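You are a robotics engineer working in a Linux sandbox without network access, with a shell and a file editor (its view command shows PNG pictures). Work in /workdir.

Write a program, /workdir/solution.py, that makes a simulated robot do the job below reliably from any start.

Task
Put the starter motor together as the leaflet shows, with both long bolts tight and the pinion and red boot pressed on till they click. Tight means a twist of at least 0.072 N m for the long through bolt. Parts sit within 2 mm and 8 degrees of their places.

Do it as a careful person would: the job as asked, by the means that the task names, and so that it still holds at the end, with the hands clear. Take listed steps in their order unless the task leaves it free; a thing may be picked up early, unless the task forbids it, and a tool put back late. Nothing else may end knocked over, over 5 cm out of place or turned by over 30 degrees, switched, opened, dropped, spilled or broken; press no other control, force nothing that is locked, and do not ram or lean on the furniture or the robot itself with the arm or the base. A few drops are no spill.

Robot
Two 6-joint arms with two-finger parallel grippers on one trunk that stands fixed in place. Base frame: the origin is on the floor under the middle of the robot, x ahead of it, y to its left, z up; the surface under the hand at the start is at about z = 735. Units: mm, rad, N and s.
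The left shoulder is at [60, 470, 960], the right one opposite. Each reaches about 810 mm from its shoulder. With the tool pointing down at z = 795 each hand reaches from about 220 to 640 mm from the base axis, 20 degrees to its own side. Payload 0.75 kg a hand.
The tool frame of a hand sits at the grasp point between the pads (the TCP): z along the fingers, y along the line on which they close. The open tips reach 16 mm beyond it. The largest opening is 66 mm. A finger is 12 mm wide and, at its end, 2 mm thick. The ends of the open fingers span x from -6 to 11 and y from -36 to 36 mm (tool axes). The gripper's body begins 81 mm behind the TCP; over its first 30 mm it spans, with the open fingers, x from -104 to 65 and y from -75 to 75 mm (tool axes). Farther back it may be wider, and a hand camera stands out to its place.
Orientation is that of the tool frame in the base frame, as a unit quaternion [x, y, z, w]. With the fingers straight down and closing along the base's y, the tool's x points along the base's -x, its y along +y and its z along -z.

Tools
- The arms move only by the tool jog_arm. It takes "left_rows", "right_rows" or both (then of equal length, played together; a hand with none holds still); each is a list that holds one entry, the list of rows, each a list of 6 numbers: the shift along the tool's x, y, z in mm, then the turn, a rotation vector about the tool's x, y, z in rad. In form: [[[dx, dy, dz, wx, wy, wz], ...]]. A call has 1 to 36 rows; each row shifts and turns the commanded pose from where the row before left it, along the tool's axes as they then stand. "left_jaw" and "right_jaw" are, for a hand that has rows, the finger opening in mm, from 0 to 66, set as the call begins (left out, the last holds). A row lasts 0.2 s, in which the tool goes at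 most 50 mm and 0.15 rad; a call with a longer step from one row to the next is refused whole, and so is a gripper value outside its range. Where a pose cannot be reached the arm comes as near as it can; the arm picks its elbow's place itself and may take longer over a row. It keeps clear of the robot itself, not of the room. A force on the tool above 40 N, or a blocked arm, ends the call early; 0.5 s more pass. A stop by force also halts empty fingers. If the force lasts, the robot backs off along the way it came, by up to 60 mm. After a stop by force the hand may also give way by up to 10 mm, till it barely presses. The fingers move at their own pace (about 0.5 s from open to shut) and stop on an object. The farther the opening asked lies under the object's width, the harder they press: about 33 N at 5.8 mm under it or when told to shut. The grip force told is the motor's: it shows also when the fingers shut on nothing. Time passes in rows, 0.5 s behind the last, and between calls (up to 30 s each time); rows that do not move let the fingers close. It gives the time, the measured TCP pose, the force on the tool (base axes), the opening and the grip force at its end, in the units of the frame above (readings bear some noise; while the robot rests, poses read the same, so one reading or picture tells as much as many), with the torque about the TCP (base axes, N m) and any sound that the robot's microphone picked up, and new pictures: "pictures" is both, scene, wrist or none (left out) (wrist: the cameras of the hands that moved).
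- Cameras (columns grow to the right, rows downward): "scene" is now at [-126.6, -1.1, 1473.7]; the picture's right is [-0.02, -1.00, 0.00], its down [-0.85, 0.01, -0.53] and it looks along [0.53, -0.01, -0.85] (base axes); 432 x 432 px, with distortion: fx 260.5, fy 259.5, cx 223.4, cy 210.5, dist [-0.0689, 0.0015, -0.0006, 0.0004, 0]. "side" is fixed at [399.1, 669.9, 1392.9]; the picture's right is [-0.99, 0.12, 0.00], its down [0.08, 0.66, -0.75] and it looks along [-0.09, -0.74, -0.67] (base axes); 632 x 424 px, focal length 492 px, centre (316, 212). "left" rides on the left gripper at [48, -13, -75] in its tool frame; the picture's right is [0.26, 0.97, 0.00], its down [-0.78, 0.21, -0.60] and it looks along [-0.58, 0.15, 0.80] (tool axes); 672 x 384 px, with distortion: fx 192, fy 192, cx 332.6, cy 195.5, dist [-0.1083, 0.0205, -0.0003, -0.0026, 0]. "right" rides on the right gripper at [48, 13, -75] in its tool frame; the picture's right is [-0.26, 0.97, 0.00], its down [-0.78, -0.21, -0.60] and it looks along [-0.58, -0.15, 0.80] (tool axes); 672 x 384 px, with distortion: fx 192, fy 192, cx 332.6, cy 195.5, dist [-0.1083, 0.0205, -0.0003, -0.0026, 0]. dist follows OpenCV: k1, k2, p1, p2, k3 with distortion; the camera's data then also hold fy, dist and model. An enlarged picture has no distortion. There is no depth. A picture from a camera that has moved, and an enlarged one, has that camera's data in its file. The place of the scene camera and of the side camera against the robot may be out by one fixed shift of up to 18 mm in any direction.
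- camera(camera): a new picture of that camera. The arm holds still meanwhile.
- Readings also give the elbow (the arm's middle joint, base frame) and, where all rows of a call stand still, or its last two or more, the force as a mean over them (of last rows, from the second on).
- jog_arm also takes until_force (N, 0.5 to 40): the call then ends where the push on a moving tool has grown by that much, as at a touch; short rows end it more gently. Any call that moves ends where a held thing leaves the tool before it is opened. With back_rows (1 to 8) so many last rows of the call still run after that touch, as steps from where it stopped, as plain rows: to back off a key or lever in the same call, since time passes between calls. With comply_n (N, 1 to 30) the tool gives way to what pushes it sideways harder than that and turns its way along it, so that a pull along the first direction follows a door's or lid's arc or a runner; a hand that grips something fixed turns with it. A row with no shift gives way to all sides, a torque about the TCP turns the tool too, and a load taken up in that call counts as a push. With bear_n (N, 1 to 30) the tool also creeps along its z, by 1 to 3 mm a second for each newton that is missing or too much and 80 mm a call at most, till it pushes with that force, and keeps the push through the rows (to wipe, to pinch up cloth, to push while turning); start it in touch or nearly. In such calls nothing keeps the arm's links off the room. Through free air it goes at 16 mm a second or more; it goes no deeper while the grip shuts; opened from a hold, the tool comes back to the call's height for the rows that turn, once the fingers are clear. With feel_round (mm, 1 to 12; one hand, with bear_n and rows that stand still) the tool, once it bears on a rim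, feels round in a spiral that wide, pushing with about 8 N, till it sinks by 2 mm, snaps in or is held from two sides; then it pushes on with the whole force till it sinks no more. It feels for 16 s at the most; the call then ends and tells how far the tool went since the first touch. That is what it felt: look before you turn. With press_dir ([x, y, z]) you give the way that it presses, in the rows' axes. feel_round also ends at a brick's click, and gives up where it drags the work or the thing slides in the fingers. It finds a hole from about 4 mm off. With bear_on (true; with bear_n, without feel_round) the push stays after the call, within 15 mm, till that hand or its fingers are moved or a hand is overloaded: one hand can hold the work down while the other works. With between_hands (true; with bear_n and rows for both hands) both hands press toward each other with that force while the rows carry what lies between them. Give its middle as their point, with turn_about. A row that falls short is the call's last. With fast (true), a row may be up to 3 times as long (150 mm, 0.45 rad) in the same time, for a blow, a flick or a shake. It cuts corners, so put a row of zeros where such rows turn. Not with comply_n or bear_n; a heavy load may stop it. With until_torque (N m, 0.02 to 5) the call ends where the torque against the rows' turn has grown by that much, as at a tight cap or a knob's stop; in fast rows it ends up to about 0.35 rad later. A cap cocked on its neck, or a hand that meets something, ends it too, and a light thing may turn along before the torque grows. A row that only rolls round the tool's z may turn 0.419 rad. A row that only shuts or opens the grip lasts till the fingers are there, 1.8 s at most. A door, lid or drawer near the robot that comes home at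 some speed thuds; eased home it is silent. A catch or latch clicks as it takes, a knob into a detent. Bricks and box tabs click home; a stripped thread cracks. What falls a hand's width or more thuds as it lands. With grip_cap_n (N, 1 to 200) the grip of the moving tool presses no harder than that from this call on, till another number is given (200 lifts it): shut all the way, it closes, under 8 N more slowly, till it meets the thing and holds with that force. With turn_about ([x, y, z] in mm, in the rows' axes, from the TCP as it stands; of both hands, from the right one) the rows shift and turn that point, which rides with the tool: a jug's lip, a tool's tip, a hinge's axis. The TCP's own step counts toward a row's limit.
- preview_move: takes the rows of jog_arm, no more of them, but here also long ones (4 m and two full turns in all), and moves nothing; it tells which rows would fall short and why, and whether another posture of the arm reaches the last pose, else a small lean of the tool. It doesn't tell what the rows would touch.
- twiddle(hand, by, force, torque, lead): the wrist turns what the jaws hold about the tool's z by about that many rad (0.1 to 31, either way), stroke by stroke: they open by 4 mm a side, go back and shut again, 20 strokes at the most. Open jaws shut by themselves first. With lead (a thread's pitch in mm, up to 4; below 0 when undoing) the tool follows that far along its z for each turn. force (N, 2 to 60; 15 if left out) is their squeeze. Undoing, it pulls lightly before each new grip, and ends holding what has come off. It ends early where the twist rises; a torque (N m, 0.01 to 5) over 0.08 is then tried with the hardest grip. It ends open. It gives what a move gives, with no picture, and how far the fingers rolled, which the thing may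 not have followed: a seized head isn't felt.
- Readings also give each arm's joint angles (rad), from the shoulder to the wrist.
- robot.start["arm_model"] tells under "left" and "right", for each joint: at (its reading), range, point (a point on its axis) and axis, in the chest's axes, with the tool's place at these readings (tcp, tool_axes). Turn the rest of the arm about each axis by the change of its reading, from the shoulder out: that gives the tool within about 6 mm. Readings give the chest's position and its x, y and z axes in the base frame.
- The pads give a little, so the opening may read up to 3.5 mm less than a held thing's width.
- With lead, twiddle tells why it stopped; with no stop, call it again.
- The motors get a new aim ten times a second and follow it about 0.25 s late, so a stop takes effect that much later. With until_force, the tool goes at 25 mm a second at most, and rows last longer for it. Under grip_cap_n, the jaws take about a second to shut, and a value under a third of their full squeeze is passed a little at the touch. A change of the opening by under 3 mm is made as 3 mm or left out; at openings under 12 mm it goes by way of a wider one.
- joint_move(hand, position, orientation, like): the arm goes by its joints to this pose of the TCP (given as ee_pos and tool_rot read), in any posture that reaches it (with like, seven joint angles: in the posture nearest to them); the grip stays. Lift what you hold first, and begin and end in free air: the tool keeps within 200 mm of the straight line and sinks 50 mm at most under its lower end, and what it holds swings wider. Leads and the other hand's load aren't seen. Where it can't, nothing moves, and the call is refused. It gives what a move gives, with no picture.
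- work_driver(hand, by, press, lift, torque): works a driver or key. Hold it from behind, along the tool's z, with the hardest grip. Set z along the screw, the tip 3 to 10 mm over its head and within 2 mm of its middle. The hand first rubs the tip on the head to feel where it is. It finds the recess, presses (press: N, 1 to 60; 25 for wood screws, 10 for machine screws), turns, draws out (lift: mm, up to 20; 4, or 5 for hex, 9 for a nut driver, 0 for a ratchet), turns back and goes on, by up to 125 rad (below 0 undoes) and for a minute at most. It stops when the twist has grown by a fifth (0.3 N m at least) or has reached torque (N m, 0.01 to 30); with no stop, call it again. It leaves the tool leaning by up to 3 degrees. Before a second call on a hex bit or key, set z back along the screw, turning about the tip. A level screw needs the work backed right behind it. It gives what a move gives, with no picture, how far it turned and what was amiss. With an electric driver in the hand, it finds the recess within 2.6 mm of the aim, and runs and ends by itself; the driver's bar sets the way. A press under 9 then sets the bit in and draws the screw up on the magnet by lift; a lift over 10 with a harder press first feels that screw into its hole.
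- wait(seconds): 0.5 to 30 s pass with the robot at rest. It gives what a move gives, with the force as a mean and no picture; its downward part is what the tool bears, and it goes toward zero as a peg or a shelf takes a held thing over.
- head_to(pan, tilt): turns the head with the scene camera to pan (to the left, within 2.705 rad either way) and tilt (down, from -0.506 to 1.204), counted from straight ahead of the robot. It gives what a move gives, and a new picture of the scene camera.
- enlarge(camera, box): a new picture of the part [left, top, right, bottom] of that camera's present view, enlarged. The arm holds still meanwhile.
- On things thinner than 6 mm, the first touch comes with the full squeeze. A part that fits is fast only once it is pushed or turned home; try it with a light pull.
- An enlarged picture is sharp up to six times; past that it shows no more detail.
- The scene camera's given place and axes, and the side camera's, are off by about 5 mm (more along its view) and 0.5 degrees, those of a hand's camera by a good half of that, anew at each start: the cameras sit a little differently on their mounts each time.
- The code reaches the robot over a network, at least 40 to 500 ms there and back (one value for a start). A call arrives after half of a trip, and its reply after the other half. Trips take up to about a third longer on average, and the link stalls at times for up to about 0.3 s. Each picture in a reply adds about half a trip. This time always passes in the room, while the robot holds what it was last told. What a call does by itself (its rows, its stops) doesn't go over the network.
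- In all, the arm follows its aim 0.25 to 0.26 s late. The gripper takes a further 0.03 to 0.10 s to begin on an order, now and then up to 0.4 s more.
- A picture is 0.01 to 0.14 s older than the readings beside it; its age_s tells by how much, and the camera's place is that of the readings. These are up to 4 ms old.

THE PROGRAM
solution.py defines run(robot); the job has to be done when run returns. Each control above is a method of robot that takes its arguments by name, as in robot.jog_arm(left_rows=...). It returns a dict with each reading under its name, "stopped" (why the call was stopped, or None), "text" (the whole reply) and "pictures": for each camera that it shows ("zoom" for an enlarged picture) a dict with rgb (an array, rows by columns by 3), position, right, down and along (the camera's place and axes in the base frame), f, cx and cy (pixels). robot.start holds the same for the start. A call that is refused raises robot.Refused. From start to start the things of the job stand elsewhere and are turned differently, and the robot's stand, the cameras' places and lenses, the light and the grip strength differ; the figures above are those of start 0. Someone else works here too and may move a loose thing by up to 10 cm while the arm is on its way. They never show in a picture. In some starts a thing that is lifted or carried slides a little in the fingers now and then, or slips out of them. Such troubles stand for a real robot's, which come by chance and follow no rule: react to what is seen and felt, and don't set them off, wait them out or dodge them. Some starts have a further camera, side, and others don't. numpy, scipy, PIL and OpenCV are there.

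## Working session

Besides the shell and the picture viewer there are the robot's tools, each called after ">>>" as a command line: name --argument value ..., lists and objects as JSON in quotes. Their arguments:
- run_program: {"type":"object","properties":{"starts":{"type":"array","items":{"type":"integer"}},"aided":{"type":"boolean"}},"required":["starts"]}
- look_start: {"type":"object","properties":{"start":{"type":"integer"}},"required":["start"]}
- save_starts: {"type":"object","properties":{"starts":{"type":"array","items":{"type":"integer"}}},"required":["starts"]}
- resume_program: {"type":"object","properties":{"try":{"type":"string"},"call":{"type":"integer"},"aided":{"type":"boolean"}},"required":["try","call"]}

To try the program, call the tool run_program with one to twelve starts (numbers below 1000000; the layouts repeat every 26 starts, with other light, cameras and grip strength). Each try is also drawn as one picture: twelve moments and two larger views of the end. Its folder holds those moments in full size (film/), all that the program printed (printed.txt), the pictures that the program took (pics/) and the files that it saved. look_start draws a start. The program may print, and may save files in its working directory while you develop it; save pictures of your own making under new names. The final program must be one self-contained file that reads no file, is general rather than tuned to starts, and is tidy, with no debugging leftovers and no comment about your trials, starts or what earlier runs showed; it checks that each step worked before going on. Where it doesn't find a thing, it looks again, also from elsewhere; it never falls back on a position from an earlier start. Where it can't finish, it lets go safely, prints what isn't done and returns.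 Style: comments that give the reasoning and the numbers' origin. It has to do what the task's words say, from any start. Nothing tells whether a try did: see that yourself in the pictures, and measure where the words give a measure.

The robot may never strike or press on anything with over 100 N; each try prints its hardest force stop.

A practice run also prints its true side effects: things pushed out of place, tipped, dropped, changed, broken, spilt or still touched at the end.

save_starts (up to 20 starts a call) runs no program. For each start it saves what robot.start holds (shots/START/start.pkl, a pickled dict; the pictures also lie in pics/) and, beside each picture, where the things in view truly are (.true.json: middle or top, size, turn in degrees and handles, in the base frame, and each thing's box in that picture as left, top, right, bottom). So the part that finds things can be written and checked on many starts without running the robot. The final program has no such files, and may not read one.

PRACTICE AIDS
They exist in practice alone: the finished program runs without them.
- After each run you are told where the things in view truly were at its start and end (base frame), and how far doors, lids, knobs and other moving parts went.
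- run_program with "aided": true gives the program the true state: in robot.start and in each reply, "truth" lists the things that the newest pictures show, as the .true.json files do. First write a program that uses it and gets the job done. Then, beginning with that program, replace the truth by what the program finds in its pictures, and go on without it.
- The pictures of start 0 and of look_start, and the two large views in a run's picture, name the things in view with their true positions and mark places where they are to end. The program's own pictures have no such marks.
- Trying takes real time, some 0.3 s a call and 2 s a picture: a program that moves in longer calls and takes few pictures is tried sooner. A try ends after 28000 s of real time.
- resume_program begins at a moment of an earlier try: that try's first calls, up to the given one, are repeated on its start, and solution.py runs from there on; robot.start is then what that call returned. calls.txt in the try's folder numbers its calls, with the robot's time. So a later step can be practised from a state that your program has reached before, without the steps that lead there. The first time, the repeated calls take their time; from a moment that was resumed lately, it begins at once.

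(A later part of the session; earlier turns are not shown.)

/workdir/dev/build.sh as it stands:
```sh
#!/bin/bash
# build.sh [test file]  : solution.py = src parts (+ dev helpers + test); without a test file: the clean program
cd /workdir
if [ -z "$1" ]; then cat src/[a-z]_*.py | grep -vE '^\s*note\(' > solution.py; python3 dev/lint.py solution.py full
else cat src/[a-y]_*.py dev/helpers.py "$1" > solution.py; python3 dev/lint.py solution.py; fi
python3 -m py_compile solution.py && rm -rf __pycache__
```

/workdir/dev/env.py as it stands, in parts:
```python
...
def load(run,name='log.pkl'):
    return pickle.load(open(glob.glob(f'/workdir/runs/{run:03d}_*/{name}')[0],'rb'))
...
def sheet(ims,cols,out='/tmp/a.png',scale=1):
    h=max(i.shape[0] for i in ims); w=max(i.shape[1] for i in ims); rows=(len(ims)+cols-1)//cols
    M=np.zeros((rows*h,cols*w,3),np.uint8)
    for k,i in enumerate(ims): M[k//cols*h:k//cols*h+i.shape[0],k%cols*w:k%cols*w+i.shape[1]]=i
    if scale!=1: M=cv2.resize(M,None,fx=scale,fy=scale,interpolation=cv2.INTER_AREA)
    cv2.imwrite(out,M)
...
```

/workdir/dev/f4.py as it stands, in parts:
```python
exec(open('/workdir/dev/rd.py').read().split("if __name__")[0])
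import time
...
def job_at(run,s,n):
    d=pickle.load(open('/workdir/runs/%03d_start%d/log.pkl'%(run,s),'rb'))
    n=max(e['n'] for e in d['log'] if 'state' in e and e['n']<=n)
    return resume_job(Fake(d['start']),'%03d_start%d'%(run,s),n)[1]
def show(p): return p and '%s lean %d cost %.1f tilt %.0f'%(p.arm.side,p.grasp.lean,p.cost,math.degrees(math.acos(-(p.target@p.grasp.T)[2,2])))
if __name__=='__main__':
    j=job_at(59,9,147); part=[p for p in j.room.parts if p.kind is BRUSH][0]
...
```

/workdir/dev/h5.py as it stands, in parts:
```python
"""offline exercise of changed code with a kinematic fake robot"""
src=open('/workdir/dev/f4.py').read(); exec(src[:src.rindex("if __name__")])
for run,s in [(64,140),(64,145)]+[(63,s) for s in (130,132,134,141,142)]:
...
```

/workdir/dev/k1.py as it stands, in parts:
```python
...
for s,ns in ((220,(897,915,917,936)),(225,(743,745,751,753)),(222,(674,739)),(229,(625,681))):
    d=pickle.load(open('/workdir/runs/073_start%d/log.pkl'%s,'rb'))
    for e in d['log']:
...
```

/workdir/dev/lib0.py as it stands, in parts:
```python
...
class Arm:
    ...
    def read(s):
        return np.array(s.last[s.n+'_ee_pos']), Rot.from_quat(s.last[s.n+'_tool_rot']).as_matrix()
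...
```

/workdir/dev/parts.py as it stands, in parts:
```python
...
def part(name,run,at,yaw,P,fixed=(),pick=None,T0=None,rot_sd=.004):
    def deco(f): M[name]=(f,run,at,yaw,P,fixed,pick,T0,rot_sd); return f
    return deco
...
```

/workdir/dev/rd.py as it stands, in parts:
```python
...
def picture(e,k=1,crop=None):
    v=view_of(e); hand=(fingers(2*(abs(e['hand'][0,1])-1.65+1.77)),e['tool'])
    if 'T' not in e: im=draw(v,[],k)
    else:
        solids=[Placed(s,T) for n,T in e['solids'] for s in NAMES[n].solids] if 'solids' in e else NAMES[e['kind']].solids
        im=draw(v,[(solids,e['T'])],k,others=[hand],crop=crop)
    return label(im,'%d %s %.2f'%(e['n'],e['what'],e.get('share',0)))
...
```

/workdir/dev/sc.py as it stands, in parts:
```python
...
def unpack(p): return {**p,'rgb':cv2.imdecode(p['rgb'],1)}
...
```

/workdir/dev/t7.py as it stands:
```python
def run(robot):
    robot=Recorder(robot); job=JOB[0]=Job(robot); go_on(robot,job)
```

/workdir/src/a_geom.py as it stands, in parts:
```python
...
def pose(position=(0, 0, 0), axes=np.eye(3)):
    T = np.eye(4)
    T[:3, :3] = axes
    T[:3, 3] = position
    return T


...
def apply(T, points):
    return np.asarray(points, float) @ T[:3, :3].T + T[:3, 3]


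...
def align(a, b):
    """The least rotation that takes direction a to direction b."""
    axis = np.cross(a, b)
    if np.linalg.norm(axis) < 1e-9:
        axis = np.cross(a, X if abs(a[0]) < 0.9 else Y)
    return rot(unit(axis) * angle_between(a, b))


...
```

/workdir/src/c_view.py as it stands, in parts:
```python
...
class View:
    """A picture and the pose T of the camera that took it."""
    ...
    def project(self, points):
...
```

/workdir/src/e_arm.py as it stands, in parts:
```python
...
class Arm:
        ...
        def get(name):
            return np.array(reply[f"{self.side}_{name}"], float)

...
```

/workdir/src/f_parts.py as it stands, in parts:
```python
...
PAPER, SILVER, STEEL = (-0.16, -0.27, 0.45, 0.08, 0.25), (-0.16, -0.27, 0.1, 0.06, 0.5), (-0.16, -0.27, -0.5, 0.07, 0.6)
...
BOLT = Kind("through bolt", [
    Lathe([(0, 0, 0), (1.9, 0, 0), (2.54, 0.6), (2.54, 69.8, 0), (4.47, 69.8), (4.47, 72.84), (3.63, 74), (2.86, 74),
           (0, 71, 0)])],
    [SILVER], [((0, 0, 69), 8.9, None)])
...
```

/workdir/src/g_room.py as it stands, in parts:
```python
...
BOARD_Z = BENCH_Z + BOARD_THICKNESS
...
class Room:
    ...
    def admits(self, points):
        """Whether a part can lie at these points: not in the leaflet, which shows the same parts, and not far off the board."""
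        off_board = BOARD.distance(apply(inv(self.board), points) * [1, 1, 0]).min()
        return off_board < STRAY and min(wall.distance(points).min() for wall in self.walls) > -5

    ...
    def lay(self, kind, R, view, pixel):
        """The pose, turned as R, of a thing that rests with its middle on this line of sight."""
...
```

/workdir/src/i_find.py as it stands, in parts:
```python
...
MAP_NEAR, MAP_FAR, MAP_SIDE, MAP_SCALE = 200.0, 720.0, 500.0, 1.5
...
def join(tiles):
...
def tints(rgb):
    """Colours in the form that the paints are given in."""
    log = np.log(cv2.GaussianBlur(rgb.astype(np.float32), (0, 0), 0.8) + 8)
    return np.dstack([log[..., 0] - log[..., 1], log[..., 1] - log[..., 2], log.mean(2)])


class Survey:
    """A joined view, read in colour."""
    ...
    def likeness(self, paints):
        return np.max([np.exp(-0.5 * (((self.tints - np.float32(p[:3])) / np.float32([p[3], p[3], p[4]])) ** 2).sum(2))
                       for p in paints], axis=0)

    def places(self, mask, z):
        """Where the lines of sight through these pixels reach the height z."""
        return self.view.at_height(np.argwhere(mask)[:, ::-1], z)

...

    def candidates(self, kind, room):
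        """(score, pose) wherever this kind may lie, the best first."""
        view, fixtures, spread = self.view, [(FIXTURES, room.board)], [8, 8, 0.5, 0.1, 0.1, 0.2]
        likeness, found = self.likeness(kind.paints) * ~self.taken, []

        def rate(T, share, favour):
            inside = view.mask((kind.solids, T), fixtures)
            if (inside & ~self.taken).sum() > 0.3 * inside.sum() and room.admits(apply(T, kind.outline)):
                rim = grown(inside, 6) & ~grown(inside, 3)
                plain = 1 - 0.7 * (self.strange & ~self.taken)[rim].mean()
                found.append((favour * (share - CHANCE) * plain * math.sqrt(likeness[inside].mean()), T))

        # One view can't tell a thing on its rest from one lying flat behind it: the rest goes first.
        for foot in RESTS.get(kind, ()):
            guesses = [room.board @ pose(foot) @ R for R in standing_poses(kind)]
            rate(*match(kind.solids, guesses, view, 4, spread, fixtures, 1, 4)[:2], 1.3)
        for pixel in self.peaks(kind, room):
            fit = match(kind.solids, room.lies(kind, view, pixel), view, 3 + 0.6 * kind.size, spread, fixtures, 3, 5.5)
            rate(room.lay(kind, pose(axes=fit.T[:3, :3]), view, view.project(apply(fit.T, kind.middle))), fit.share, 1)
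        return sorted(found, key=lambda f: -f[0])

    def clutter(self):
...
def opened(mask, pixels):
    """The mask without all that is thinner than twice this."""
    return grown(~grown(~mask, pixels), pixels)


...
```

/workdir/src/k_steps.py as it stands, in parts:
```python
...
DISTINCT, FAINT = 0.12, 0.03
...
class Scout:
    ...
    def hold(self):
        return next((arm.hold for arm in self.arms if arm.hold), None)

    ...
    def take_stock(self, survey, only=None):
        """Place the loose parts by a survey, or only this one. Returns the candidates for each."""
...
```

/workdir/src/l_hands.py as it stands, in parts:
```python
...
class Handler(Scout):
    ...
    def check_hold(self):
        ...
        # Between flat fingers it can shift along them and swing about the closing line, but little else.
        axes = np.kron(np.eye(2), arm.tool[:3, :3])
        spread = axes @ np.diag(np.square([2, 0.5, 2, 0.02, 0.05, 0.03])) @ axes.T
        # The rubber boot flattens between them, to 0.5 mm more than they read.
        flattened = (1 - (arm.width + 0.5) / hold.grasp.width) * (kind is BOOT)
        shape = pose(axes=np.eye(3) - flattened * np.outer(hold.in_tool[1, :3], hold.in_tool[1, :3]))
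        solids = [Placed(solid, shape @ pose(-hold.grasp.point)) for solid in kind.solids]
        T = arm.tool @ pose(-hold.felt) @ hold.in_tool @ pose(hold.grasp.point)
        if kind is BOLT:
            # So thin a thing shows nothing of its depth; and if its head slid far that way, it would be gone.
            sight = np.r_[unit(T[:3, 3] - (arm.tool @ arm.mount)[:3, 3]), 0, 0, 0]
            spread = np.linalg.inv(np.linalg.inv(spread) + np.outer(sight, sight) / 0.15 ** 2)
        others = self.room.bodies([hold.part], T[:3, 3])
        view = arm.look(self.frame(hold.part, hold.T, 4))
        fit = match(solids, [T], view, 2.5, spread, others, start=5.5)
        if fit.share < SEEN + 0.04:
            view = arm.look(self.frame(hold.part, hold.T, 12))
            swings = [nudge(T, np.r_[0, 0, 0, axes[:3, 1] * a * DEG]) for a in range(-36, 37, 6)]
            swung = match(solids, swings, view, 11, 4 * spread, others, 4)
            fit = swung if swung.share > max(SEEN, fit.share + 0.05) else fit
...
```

View /tmp/a.png

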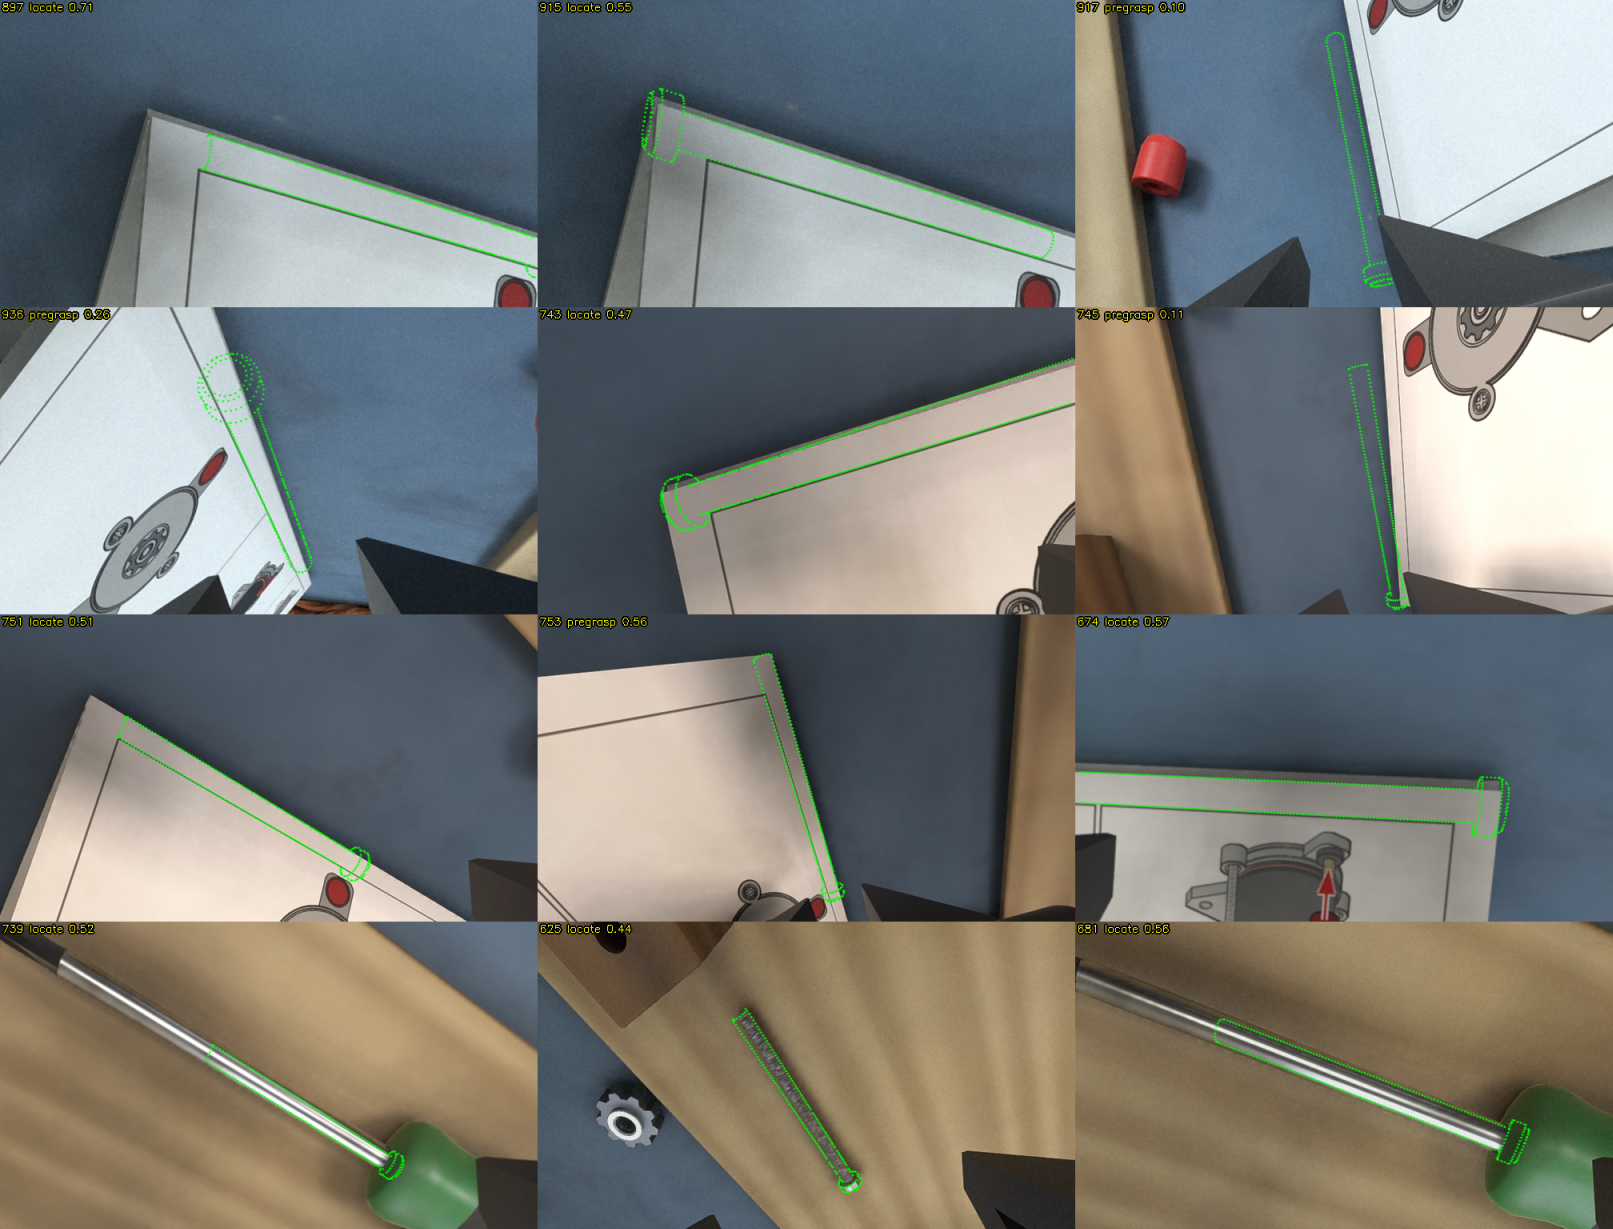

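```bash
cd /workdir && ls runs/073_start229 && ls runs/073_start229/pics | wc -l && ls runs/073_start229/pics | sed -n '1,10p' && ls runs/073_start229/pics | grep -E '^(61[0-9]|62[0-9])' ; cat dev/helpers.py; sed -n 610,626p runs/073_start229/calls.txt | cut -c1-140; cat dev/sc.py
```

```text
calls.txt
film
film.png
log.pkl
pics
printed.txt
solution.py
726
000_left.json
000_left.png
000_right.json
000_right.png
000_scene.json
000_scene.png
000_side.json
000_side.png
006_scene.json
006_scene.png
610_zoom.json
610_zoom.png
611_zoom.json
611_zoom.png
614_zoom.json
614_zoom.png
616_zoom.json
616_zoom.png
623_zoom.json
623_zoom.png
625_zoom.json
625_zoom.png
626_zoom.json
626_zoom.png
629_zoom.json
629_zoom.png


# ---- dev helpers
import pickle, time, traceback, copy
np.set_printoptions(precision=2,suppress=True,linewidth=170)
LOG=[]
def slim(r): return {k:v for k,v in r.items() if k not in('pictures','text','truth')}
def pack(pic): return {**pic,'rgb':cv2.imencode('.png',pic['rgb'])[1]}
def save(robot,name='log.pkl',**kw):
    pickle.dump(dict(start=dict(robot.start),log=LOG,**kw),open(name,'wb'))
KINDS={'bracket':BRACKET,'bearing':BEARING,'holder':HOLDER,'brush':BRUSH,'armature':ARMATURE,'ring':RING,'housing':HOUSING,'shim':SHIM,'cover':COVER,'bolt':BOLT,'pinion':PINION,'boot':BOOT}
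def truth_parts(truth):
    out=[]
    for t in truth:
        k=KINDS.get(t['name'].split()[-1])
        if k:
            p=Part(k); p.T=pose(t['centre'])@spin((t['yaw']+90)*DEG)@pose(-k.middle); p.truth=t
            if k is BRACKET: p.T=pose([*t['centre'][:2],745])@spin((t['yaw']+90)*DEG)
            out.append(p)
    return out
def odd(t): return [l for l in t.split('\n') if not l.startswith(('left','right','clock','chest','head','stops so far'))]
ROBOT=[None]; EVENTS=[]
class Recorder:
    def __init__(s,robot): s._r=robot; s.start=robot.start; s.Refused=robot.Refused; s.n=0; s.clock=0; s.limit=1800; ROBOT[0]=s
    def __getattr__(s,name):
        f=getattr(s._r,name)
        def call(**k):
            if s.n>s.limit: raise RuntimeError('call limit')
            r=f(**k); s.n+=1; s.clock=r.get('clock',s.clock)
            if name not in('enlarge','camera','head_to'):
                kk={a:b for a,b in k.items() if 'rows' not in a}
                LOG.append(dict(tag='call',name=name,n=s.n,args=kk,text=r['text'] if name!='jog_arm' or r['stopped'] or 'bear_n' in k or odd(r['text']) else None,reply=slim(r)))
            else:
                s.pic=list(r['pictures'].values())[0]
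                try:
                    tr=r.get('truth') or []; tr=tr['things'] if isinstance(tr,dict) else tr
                    if tr: LOG.append(dict(tag='truth',n=s.n,things=[(t['name'].split()[-1],t.get('centre'),t.get('yaw'),t.get('tilt')) for t in tr if t['name'].split()[-1] in KINDS]))
                except Exception: pass
                if k.get('camera')=='scene': LOG.append(dict(tag='tile',n=s.n,pic=pack(s.pic)))
            return r
        return call
def note(what,kind=None,view=None,fit=None,**kw):
    r=ROBOT[0]; e=dict(tag='note',what=what,kind=kind and kind.name,n=r.n,t=r.clock,**kw)
    if 'solids' in e: e['solids']=[(p.kind.name,p.in_motor) for p in JOB[0].fitted]
    if view is not None:
        if not hasattr(view,'packed'): view.packed=dict(rgb=cv2.imencode('.jpg',view.rgb,[cv2.IMWRITE_JPEG_QUALITY,97,cv2.IMWRITE_JPEG_SAMPLING_FACTOR,cv2.IMWRITE_JPEG_SAMPLING_FACTOR_444])[1],f=view.f[0],fy=view.f[1],cx=view.centre[0],cy=view.centre[1],dist=view.dist)
        e.update(pic=view.packed,cam=view.T,tool=view.tool,w=getattr(view,'width_',None),hand=np.array([h.corners for h in view.near[0][0]][0]))
        j=JOB[0]; e['world']=[(p.kind.name,p.T) for p in j.room.parts if p.T is not None]; e['board']=j.room.board
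        e['held']=j.hold and (j.hold.part.kind.name,j.hold.T)
    if fit is not None: e.update(T=fit.T,share=fit.share,length=fit.length)
    if view is None and JOB[0]: e['state']=dump_state(JOB[0])
    LOG.append(e)
JOB=[None]

def dump_state(j):
    A=[dict(errors=a.errors.copy(),mount=a.mount,drift=a.drift.copy(),aim=a.aim,aim_known=a.aim_known,q=a.q,clicked=a.clicked,seen_from_camera=None,read=a.read,width=a.width,force=a.force) for a in j.arms]
    h=j.hold
    return dict(arms=A,parts=[{k:(list(v) if isinstance(v,list) else copy.deepcopy(v)) for k,v in vars(p).items() if k not in('kind','mishaps')} for p in j.room.parts],board=j.room.board,walls=[w.corners for w in j.room.walls[1:]],clutter=j.room.clutter,home=j.home,
        scene=j.scene and (j.scene.T,j.scene.f,j.scene.centre,j.scene.dist,j.scene.rgb.shape),
        hold=h and dict(arm=j.arms.index(h.arm),part=j.room.parts.index(h.part),grasp=tuple(h.grasp),rest={k:v for k,v in vars(h).items() if k not in('arm','part','grasp')}))
def resume_job(robot,run,call):
    """robot: the live one; returns (Recorder, Job) in the state logged at that call"""
    d=pickle.load(open('/workdir/runs/%s/log.pkl'%run,'rb')); now=robot.start
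    robot=Recorder(robot); robot.start=d['start']; robot.n=call; job=JOB[0]=Job(robot)
    S=[e['state'] for e in d['log'] if 'state' in e and e['n']==call]
    if not S:
        for a in job.arms: a.take(now); a.lose_aim()
        return robot,job
    S=S[-1]
    for a,s in zip(job.arms,S['arms']): vars(a).update(s)
    for p,s in zip(job.room.parts,S['parts']): vars(p).update(s)
    job.room.board=S['board']; job.room.walls+= [Hull(c,False) for c in S['walls']]; job.room.clutter=S['clutter']; job.home=S.get('home')
    T,f,c,dist,shape=S['scene']; job.scene=View(dict(rgb=np.zeros(shape,np.uint8),f=f[0],fy=f[1],cx=c[0],cy=c[1],dist=dist),T)
    if S['hold']:
        h=S['hold']; H=job.arms[h['arm']].hold=Hold.__new__(Hold); vars(H).update(h['rest'],arm=job.arms[h['arm']],part=job.room.parts[h['part']],grasp=Grasp(*h['grasp']))
    return robot,job
def go_on(robot,job,first=0):
    try:
        for i,(what,action) in list(enumerate(job.tasks()))[first:]:
            note('begin',None,task=i); action(); save(robot)
        note('end'); print('DONE')
    except Trouble as e: print('GAVE UP',what,e)
    except Exception as e: print(traceback.format_exc()[-500:])
    try: job.stand_back()
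    except Exception as e: print(traceback.format_exc()[-300:])
    save(robot); print('cpu %.0f'%time.process_time())
610 1193.9 s jog_arm
611 1195.7 s jog_arm
612 1197.3 s jog_arm
613 1201.1 s jog_arm
614 1201.3 s enlarge
615 1201.7 s enlarge
616 1202.1 s enlarge
617 1202.5 s enlarge
618 1202.9 s enlarge
619 1203.2 s enlarge
620 1203.6 s enlarge
621 1204.0 s enlarge
622 1215.1 s jog_arm
623 1215.4 s enlarge
624 1221.6 s jog_arm
625 1221.9 s enlarge
626 1227.4 s jog_arm
exec(open('/workdir/dev/env.py').read()); sys.path.append('/workdir/dev')
def unpack(p): return {**p,'rgb':cv2.imdecode(p['rgb'],1)}
def tiles(d): return [View(unpack(l['pic'])) for l in d['log'] if l['tag']=='tile']
def full(d): return [View(unpack(l['pic'])) for l in d['log'] if l['tag']=='scene'][0]
def ortho(views,z,x0=200,x1=720,y0=-480,y1=480,s=1.5):
    xs=np.arange(x1,x0,-1/s); ys=np.arange(y1,y0,-1/s)
    P=np.stack([*np.meshgrid(xs,ys,indexing='ij'),np.full((len(xs),len(ys)),z)],-1)
    out=np.zeros(P.shape,np.uint8)
    for v in views:
        px=v.project(P).astype(np.float32); m=v.shows(P,1)
        out[m]=cv2.remap(v.rgb,px[...,0],px[...,1],cv2.INTER_LINEAR)[m]
    return out
exec(open('/workdir/dev/helpers.py').read())
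def mosaic(views,s=1.5):
    eye=views[0].eye; x1,y1=720,500
    f=s*(eye[2]-745)
    rgb=ortho(views,745,x0=200,x1=x1,y0=-y1,y1=y1,s=s)
    return View(dict(rgb=rgb,f=f,cx=(y1-eye[1])*s,cy=(x1-eye[0])*s),pose(eye,np.c_[-Y,-X,-Z]))
def true_parts(truth):
    out=truth_parts(truth)
    for p in out:
        t=p.truth
        if t.get('tilt'):
            p.T=pose(t['centre'])@spin((t['yaw'])*DEG)@pose(axes=rot(Y*t['tilt']*DEG))@pose(-p.kind.middle)
    return out
def silhouette(view,body):
    px=view.project(apply(body[1],surface(body[0],6))); lo=np.maximum(px.min(0)-2,0).astype(int); hi=np.minimum(px.max(0)+3,[view.width,view.height]).astype(int)
    g=np.stack(np.meshgrid(np.arange(lo[0],hi[0]),np.arange(lo[1],hi[1])),-1).reshape(-1,2)
    return g[np.isfinite(depth_along([body],view.eye,view.rays(g)))]
```

```bash
cd /workdir && cat > dev/k2.py <<'EOF'
src=open('dev/f4.py').read(); exec(src[:src.rindex("if __name__")])
CASES={220:(883,(520,-185,767)),222:(650,(396,-104,752)),225:(731,(451,-264,748)),229:(611,(486,-269,748))}
def case(s):
    n,at=CASES[s]; d=pickle.load(open('/workdir/runs/073_start%d/log.pkl'%s,'rb')); j=job_at(73,s,n)
    for a in j.arms:
        if a.hold: a.hold.part.T=None; a.hold=None
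    T=[e for e in d['log'] if e['tag']=='tile' and e['n']>n]; k=1
    while T[k]['n']==T[k-1]['n']+1: k+=1
    return j,join([View(unpack(e['pic']),j.scene.T) for e in T[:k]]),np.array(at,float)
if __name__=='__main__':
    ims=[]
    for s in CASES:
        j,v,at=case(s); S=Survey(v); u,w=v.project(at).astype(int)
        crop=(slice(max(w-90,0),w+90),slice(u-120,u+120))
        ims+=[cv2.resize(v.rgb[crop],None,fx=2.2,fy=2.2)]+[cv2.resize(np.dstack([(255*m[crop]).astype(np.uint8)]*3),None,fx=2.2,fy=2.2) for m in (S.likeness([STEEL]),S.strange)]
        print(s,np.round(S.tints[w-4:w+5:2,u],2).tolist())
    sheet(ims,3)
EOF
rm -f /tmp/a.png; python3 dev/k2.py
```

```text
220 [[-0.3199999928474426, -0.41999998688697815, -0.33000001311302185], [-0.33000001311302185, -0.4099999964237213, -0.3400000035762787], [-0.33000001311302185, -0.4099999964237213, -0.3400000035762787], [-0.33000001311302185, -0.4099999964237213, -0.3499999940395355], [-0.2800000011920929, -0.3700000047683716, -0.20000000298023224]]
222 [[-0.009999999776482582, -0.009999999776482582, 0.05000000074505806], [-0.009999999776482582, -0.019999999552965164, 0.07999999821186066], [-0.009999999776482582, -0.019999999552965164, 0.09000000357627869], [-0.009999999776482582, -0.019999999552965164, 0.09000000357627869], [-0.009999999776482582, -0.019999999552965164, 0.07999999821186066]]
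225 [[-0.05999999865889549, -0.15000000596046448, -0.7599999904632568], [-0.009999999776482582, -0.05999999865889549, -0.8500000238418579], [-0.0, -0.03999999910593033, -0.7200000286102295], [0.0, -0.019999999552965164, -0.6399999856948853], [0.019999999552965164, -0.019999999552965164, -0.5799999833106995]]
229 [[0.029999999329447746, 0.009999999776482582, -0.75], [0.029999999329447746, 0.019999999552965164, -0.6200000047683716], [0.019999999552965164, 0.019999999552965164, -0.4399999976158142], [0.009999999776482582, 0.009999999776482582, -0.23000000417232513], [-0.0, 0.019999999552965164, -0.10000000149011612]]
```

View /tmp/a.png

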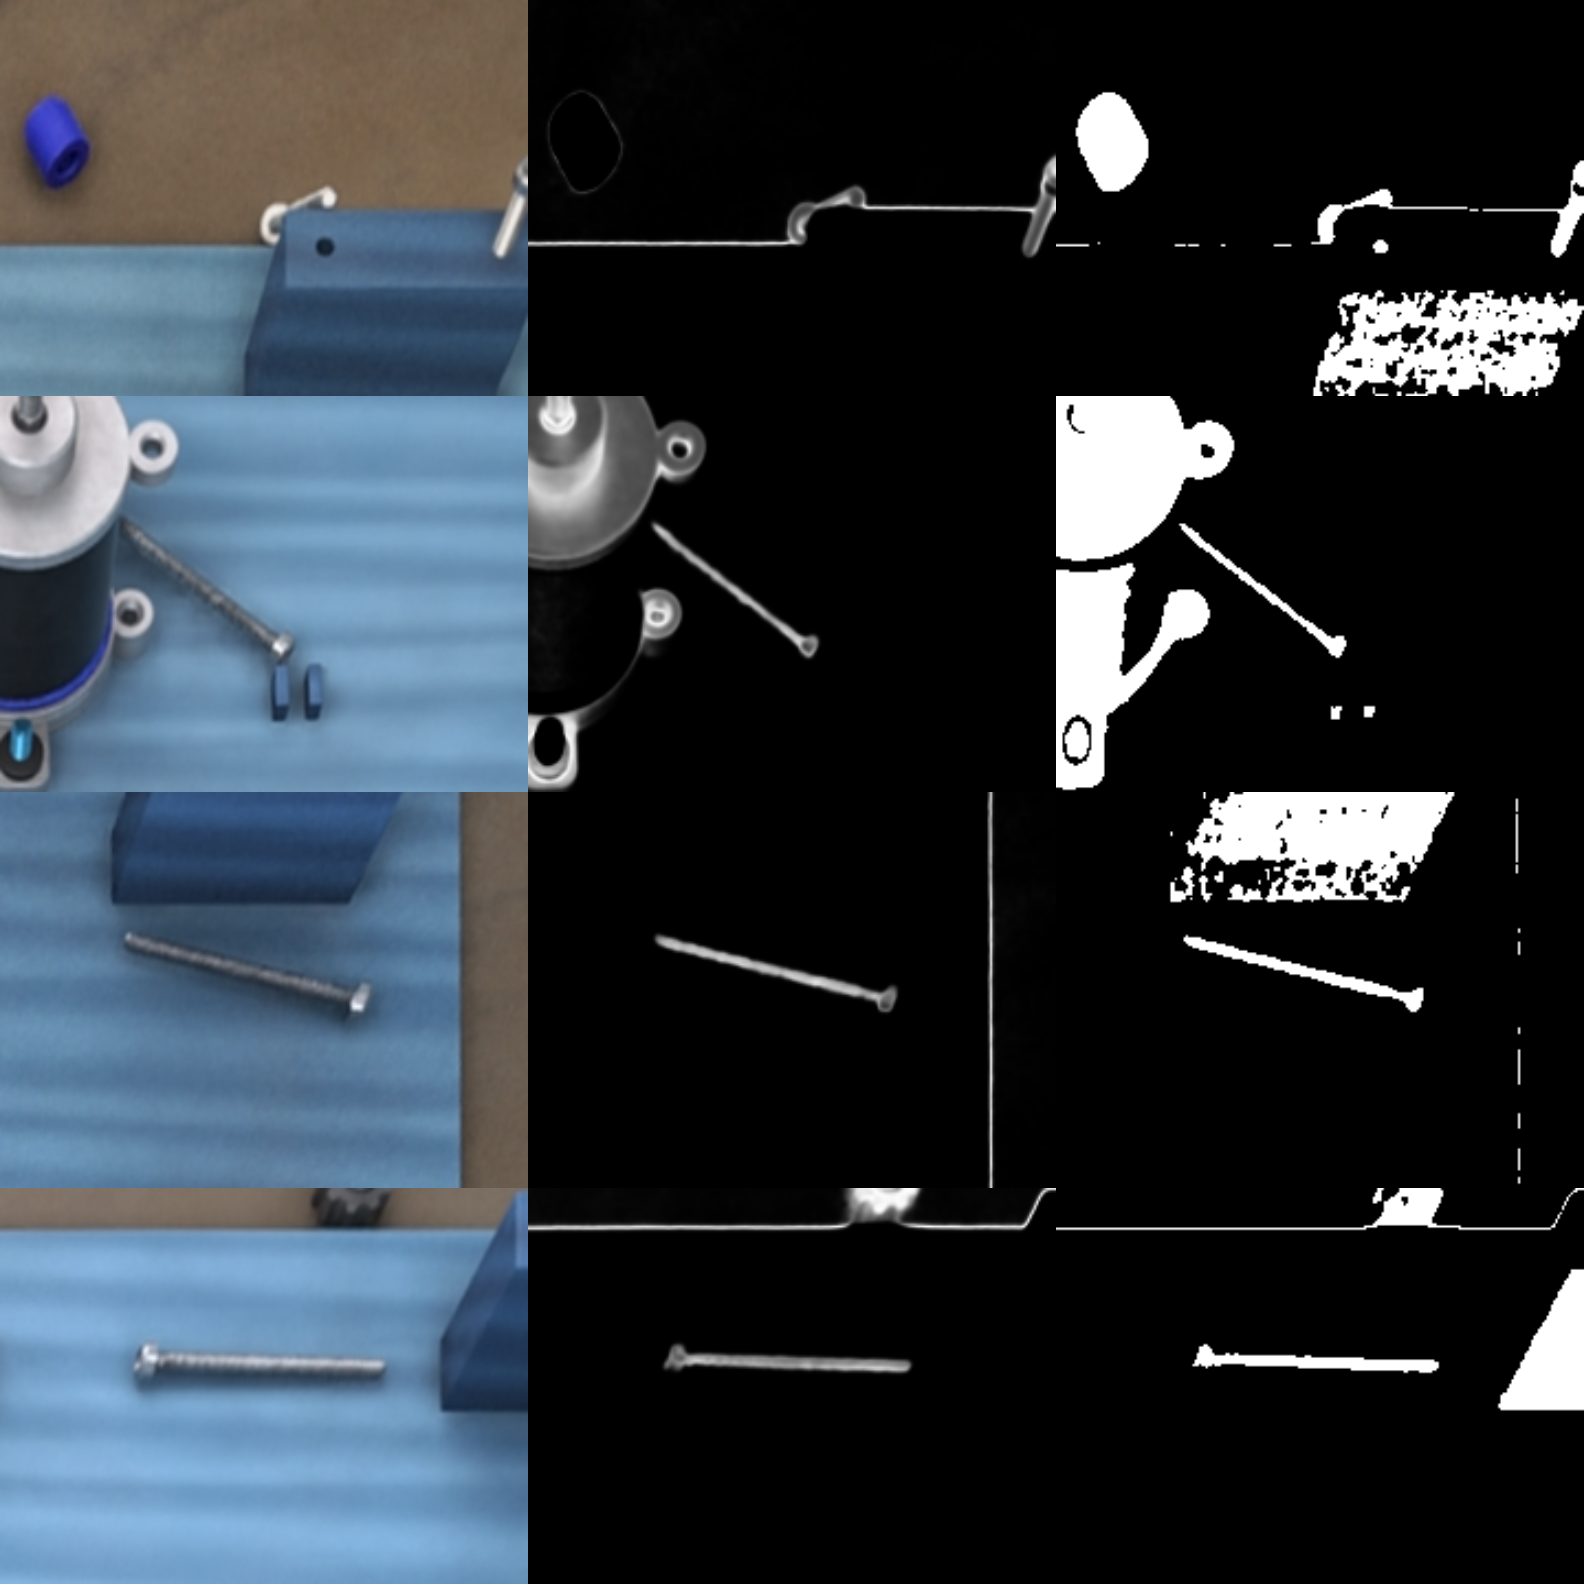

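```bash
cd /workdir && cp -r src bak/src_16 && python3 - <<'EOF'
import re
def sub(f,a,b):
    s=open(f).read(); assert s.count(a)==1,(f,a,s.count(a)); open(f,'w').write(s.replace(a,b))
sub('src/i_find.py','''    def candidates(self, kind, room):
''','''    def rods(self, room):
        """Poses for a fallen bolt: streaks of steel that are about as long as it, with the head at the thicker end."""
        # Where board and bench meet, their colours mix to a hairline of the same grey.
        steel = opened((self.likeness([STEEL, SILVER]) > 0.2) & ~self.taken, 1.2)
        count, labels, stats, _ = cv2.connectedComponentsWithStats(steel.astype(np.uint8))
        for label in range(1, count):
            if not 100 < stats[label, cv2.CC_STAT_AREA] / MAP_SCALE ** 2 < 650:
                continue
            points = self.places(labels == label, BOARD_Z + BOLT.radius)
            middle = points.mean(0)
            axes = np.linalg.svd(points - middle, full_matrices=False)[2]
            along, across, _ = axes @ (points - middle).T
            if 45 < np.ptp(along) < 85 and across.std() < 2.5:
                way = np.sign((along > along.max() - 5).sum() - (along < along.min() + 5).sum() + 0.5)
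                middle += way * axes[0] * ((way * along).max() - BOLT.height / 2)
                yield room.lay(BOLT, pose(axes=align(Z, way * axes[0])), self.view, self.view.project(middle))

    def candidates(self, kind, room):
''')
sub('src/i_find.py','''        return sorted(found, key=lambda f: -f[0])
''','''        if kind is BOLT:
            found += [(DISTINCT + 0.01, T) for T in self.rods(room) if room.admits(apply(T, kind.outline))]
        return sorted(found, key=lambda f: -f[0])
''')
EOF
cat > dev/k3.py <<'EOF'
src=open('dev/k2.py').read(); exec(src[:src.rindex("if __name__")])
for s in CASES:
    j,v,at=case(s); S=Survey(v); t=time.time(); F=j.take_stock(S)
    print(s,at,'%.1fs'%(time.time()-t))
    for p,f in F.items():
        if p.kind is BOLT: print('  ',[(round(sc,2),apply(T,BOLT.middle).round(0).tolist(),T[:3,2].round(2).tolist()) for sc,T in f[:4]])
EOF
cat dev/env.py; dev/build.sh dev/t7.py; python3 dev/k3.py
```

```text
"""exec all src parts into this namespace"""
import glob, pickle, sys, os, time
for _f in sorted(glob.glob('/workdir/src/[a-y]_*.py')):
    exec(compile(open(_f).read(), _f, 'exec'))
np.set_printoptions(precision=2,suppress=True,linewidth=170)
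def load(run,name='log.pkl'):
    return pickle.load(open(glob.glob(f'/workdir/runs/{run:03d}_*/{name}')[0],'rb'))
def draw(view,bodies,k=2,others=(),pitch=None,crop=None,cols=((0,255,0),(255,0,255),(0,255,255),(255,128,0))):
    im=cv2.resize(view.rgb[...,::-1],None,fx=k,fy=k,interpolation=cv2.INTER_CUBIC)
    allp=[]
    for i,(solids,T) in enumerate(bodies):
        p,t=visible_edges(solids,T,view,pitch or 4/view.scale(T[:3,3]),[b for j,b in enumerate(bodies) if j!=i]+list(others))
        px=(view.project(apply(T,p))+0.5)*k-0.5; allp.append(px)
        for u,v in px: cv2.circle(im,(int(u*16),int(v*16)),10,cols[i%len(cols)],-1,cv2.LINE_AA,4)
    if crop is not None and len(allp[0]):
        c=(allp[0].min(0)+allp[0].max(0))/2
        return cv2.getRectSubPix(im,crop,(float(int(c[0])),float(int(c[1]))))
    return im
def sheet(ims,cols,out='/tmp/a.png',scale=1):
    h=max(i.shape[0] for i in ims); w=max(i.shape[1] for i in ims); rows=(len(ims)+cols-1)//cols
    M=np.zeros((rows*h,cols*w,3),np.uint8)
    for k,i in enumerate(ims): M[k//cols*h:k//cols*h+i.shape[0],k%cols*w:k%cols*w+i.shape[1]]=i
    if scale!=1: M=cv2.resize(M,None,fx=scale,fy=scale,interpolation=cv2.INTER_AREA)
    cv2.imwrite(out,M)
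def label(im,s):
    cv2.putText(im,str(s),(2,13),0,0.45,(0,0,0),3); cv2.putText(im,str(s),(2,13),0,0.45,(0,255,255),1); return im
def loads(run,name='log.pkl'):
    return {int(f.split('start')[1].split('/')[0]):pickle.load(open(f,'rb')) for f in sorted(glob.glob(f'/workdir/runs/{run:03d}_*/{name}'))}
PAL=[(255,0,0),(0,160,0),(0,0,255),(200,0,200),(0,160,200),(90,90,90),(200,160,0),(0,0,0)]
def plot(series,xr,yr,w=330,h=240,title=''):
    im=np.full((h,w,3),255,np.uint8); f=lambda x,y:(int((x-xr[0])/(xr[1]-xr[0])*w),int(h-(y-yr[0])/(yr[1]-yr[0])*h))
    def ticks(r):
        s=10**np.floor(np.log10((r[1]-r[0])/3)); s*=[1,2,5][int(np.searchsorted([2,5],(r[1]-r[0])/3/s,'right'))]; return np.arange(np.ceil(r[0]/s),r[1]/s)*s
    for x in ticks(xr): cv2.line(im,f(x,yr[0]),f(x,yr[1]),(215,)*3); cv2.putText(im,'%g'%x,(f(x,0)[0],h-3),0,.33,(0,0,0))
    for y in ticks(yr): cv2.line(im,f(xr[0],y),f(xr[1],y),(215,)*3); cv2.putText(im,'%g'%y,(1,f(0,y)[1]),0,.33,(0,0,0))
    for k,s in enumerate(series):
        for x,y in s: cv2.circle(im,f(x,y),2,PAL[k%8],-1)
    cv2.putText(im,title,(30,12),0,.4,(0,0,0)); cv2.rectangle(im,(0,0),(w-1,h-1),(0,0,0)); return im
220 [ 520. -185.  767.] 6.9s
   [(np.float64(0.34), [480.0, -243.0, 784.0], [0.01, -0.03, 1.0]), (np.float64(0.28), [482.0, -245.0, 782.0], [0.02, -0.01, 1.0]), (np.float64(0.21), [515.0, -254.0, 750.0], [-0.87, 0.49, -0.01]), (np.float64(0.16), [615.0, -76.0, 739.0], [-0.07, -1.0, 0.01])]
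   [(np.float64(0.16), [615.0, -76.0, 739.0], [-0.07, -1.0, 0.01]), (np.float64(0.11), [622.0, 275.0, 741.0], [0.07, 1.0, -0.03]), (np.float64(0.11), [610.0, -12.0, 739.0], [-0.05, -1.0, 0.01]), (np.float64(0.11), [648.0, 130.0, 772.0], [0.06, 0.07, -1.0])]
222 [ 396. -104.  752.] 6.3s
   [(np.float64(0.35), [505.0, -267.0, 784.0], [-0.03, -0.05, 1.0]), (np.float64(0.31), [507.0, -269.0, 782.0], [-0.02, -0.03, 1.0]), (np.float64(0.15), [652.0, -225.0, 739.0], [0.09, -1.0, 0.03]), (0.13, [404.0, -81.0, 749.0], [-0.61, -0.79, 0.0])]
   [(np.float64(0.15), [652.0, -225.0, 739.0], [0.09, -1.0, 0.03]), (0.13, [404.0, -81.0, 749.0], [-0.61, -0.79, 0.0]), (np.float64(0.13), [596.0, 124.0, 740.0], [-0.11, 0.99, -0.03]), (np.float64(0.08), [396.0, -85.0, 754.0], [0.67, 0.73, -0.14])]
225 [ 451. -264.  748.] 6.3s
   [(np.float64(0.33), [491.0, -278.0, 783.0], [0.02, -0.04, 1.0]), (np.float64(0.29), [493.0, -278.0, 782.0], [-0.01, -0.03, 1.0]), (0.13, [457.0, -258.0, 749.0], [-0.25, -0.97, 0.0]), (np.float64(0.12), [615.0, -225.0, 741.0], [-0.11, -0.99, 0.1])]
   [(0.13, [457.0, -258.0, 749.0], [-0.25, -0.97, 0.0]), (np.float64(0.12), [615.0, -225.0, 741.0], [-0.11, -0.99, 0.1]), (np.float64(0.12), [615.0, -225.0, 741.0], [-0.12, -0.99, 0.1]), (np.float64(0.08), [618.0, -253.0, 772.0], [0.05, -0.14, -0.99])]
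229 [ 486. -269.  748.] 6.4s
   [(np.float64(0.39), [492.0, -383.0, 783.0], [-0.01, -0.02, 1.0]), (np.float64(0.28), [494.0, -384.0, 782.0], [-0.01, -0.02, 1.0]), (0.13, [533.0, -17.0, 749.0], [-0.0, 1.0, 0.0]), (0.13, [492.0, -267.0, 749.0], [0.04, 1.0, 0.0])]
   [(0.13, [533.0, -17.0, 749.0], [-0.0, 1.0, 0.0]), (0.13, [492.0, -267.0, 749.0], [0.04, 1.0, 0.0]), (0.13, [243.0, -105.0, 739.0], [-0.04, 1.0, 0.0]), (np.float64(0.08), [485.0, -267.0, 753.0], [0.08, -0.99, -0.1])]
```

```bash
cd /workdir && cat > dev/k4.py <<'EOF'
exec(open('/workdir/dev/rd.py').read().split("if __name__")[0])
ims=[]
for f in sorted(glob.glob('/workdir/runs/0[4-7]*/log.pkl')):
    try: d=pickle.load(open(f,'rb'))
    except Exception: continue
    for e in d['log']:
        if e['tag']=='note' and e.get('kind')=='through bolt' and e['what'] in('locate','pregrasp') and 'T' in e and abs(e['T'][2,2])<.6:
            m=apply(e['T'],BOLT.middle)
            if m[0]<570 and m[2]<765 and not (m[0]<320 and '073' in f):
                print(f[14:28],e['n'],e['what'],round(e['share'],2),m.round(0),e['T'][:3,2].round(2)); ims.append(picture(e))
sheet(ims[-12:],3,scale=.8)
EOF
rm -f /tmp/a.png; time python3 dev/k4.py
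```

```text
059_start10/lo 519 locate 0.2 [375. -78. 757.] [-0.97  0.25  0.  ]
059_start10/lo 530 locate 0.24 [396. -75. 753.] [-0.85  0.53 -0.  ]
060_start29/lo 552 locate 0.35 [ 467. -274.  732.] [ 0.62  0.76 -0.18]
060_start29/lo 563 locate 0.46 [ 463. -273.  747.] [ 0.05 -1.    0.  ]
060_start29/lo 574 locate 0.0 [ 453. -264.  745.] [-0.71 -0.71  0.  ]
060_start29/lo 624 locate 0.43 [509.  85. 742.] [-0.17  0.98 -0.  ]
060_start29/lo 626 pregrasp 0.3 [514.  84. 734.] [-0.18  0.98  0.  ]
060_start33/lo 468 locate 0.28 [360.  31. 751.] [ 0.82  0.5  -0.28]
060_start33/lo 490 locate 0.3 [355.  33. 753.] [ 0.84  0.52 -0.13]
060_start33/lo 501 locate 0.23 [390.  36. 731.] [-0.71  0.69 -0.09]
060_start33/lo 529 locate 0.27 [357.  11. 734.] [-0.28 -0.96  0.  ]
060_start33/lo 567 locate 0.37 [ 480. -284.  740.] [ 0.1  -0.98 -0.2 ]
063_start145/l 526 locate 0.42 [216. -97. 763.] [ 0.11 -0.99  0.09]
063_start145/l 529 pregrasp 0.03 [218. -95. 765.] [ 0.11 -0.99  0.09]
063_start145/l 543 locate 0.41 [539. 199. 734.] [-0.21  0.98  0.  ]
063_start145/l 547 locate 0.39 [543. 196. 730.] [-0.21  0.98 -0.  ]
063_start145/l 551 locate 0.35 [559. 180. 711.] [ 0.36 -0.91 -0.22]
063_start145/l 562 locate 0.45 [232. -94. 758.] [ 0.04 -1.   -0.02]
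063_start145/l 565 pregrasp 0.23 [228. -93. 756.] [ 0.05 -1.   -0.01]
073_start229/l 623 locate 0.33 [ 486. -269.  753.] [ 0.12 -0.96 -0.24]
073_start229/l 625 locate 0.44 [ 492. -270.  752.] [-0.01  1.   -0.  ]
real	0m6.239s
user	0m3.633s
sys	0m1.285s
```

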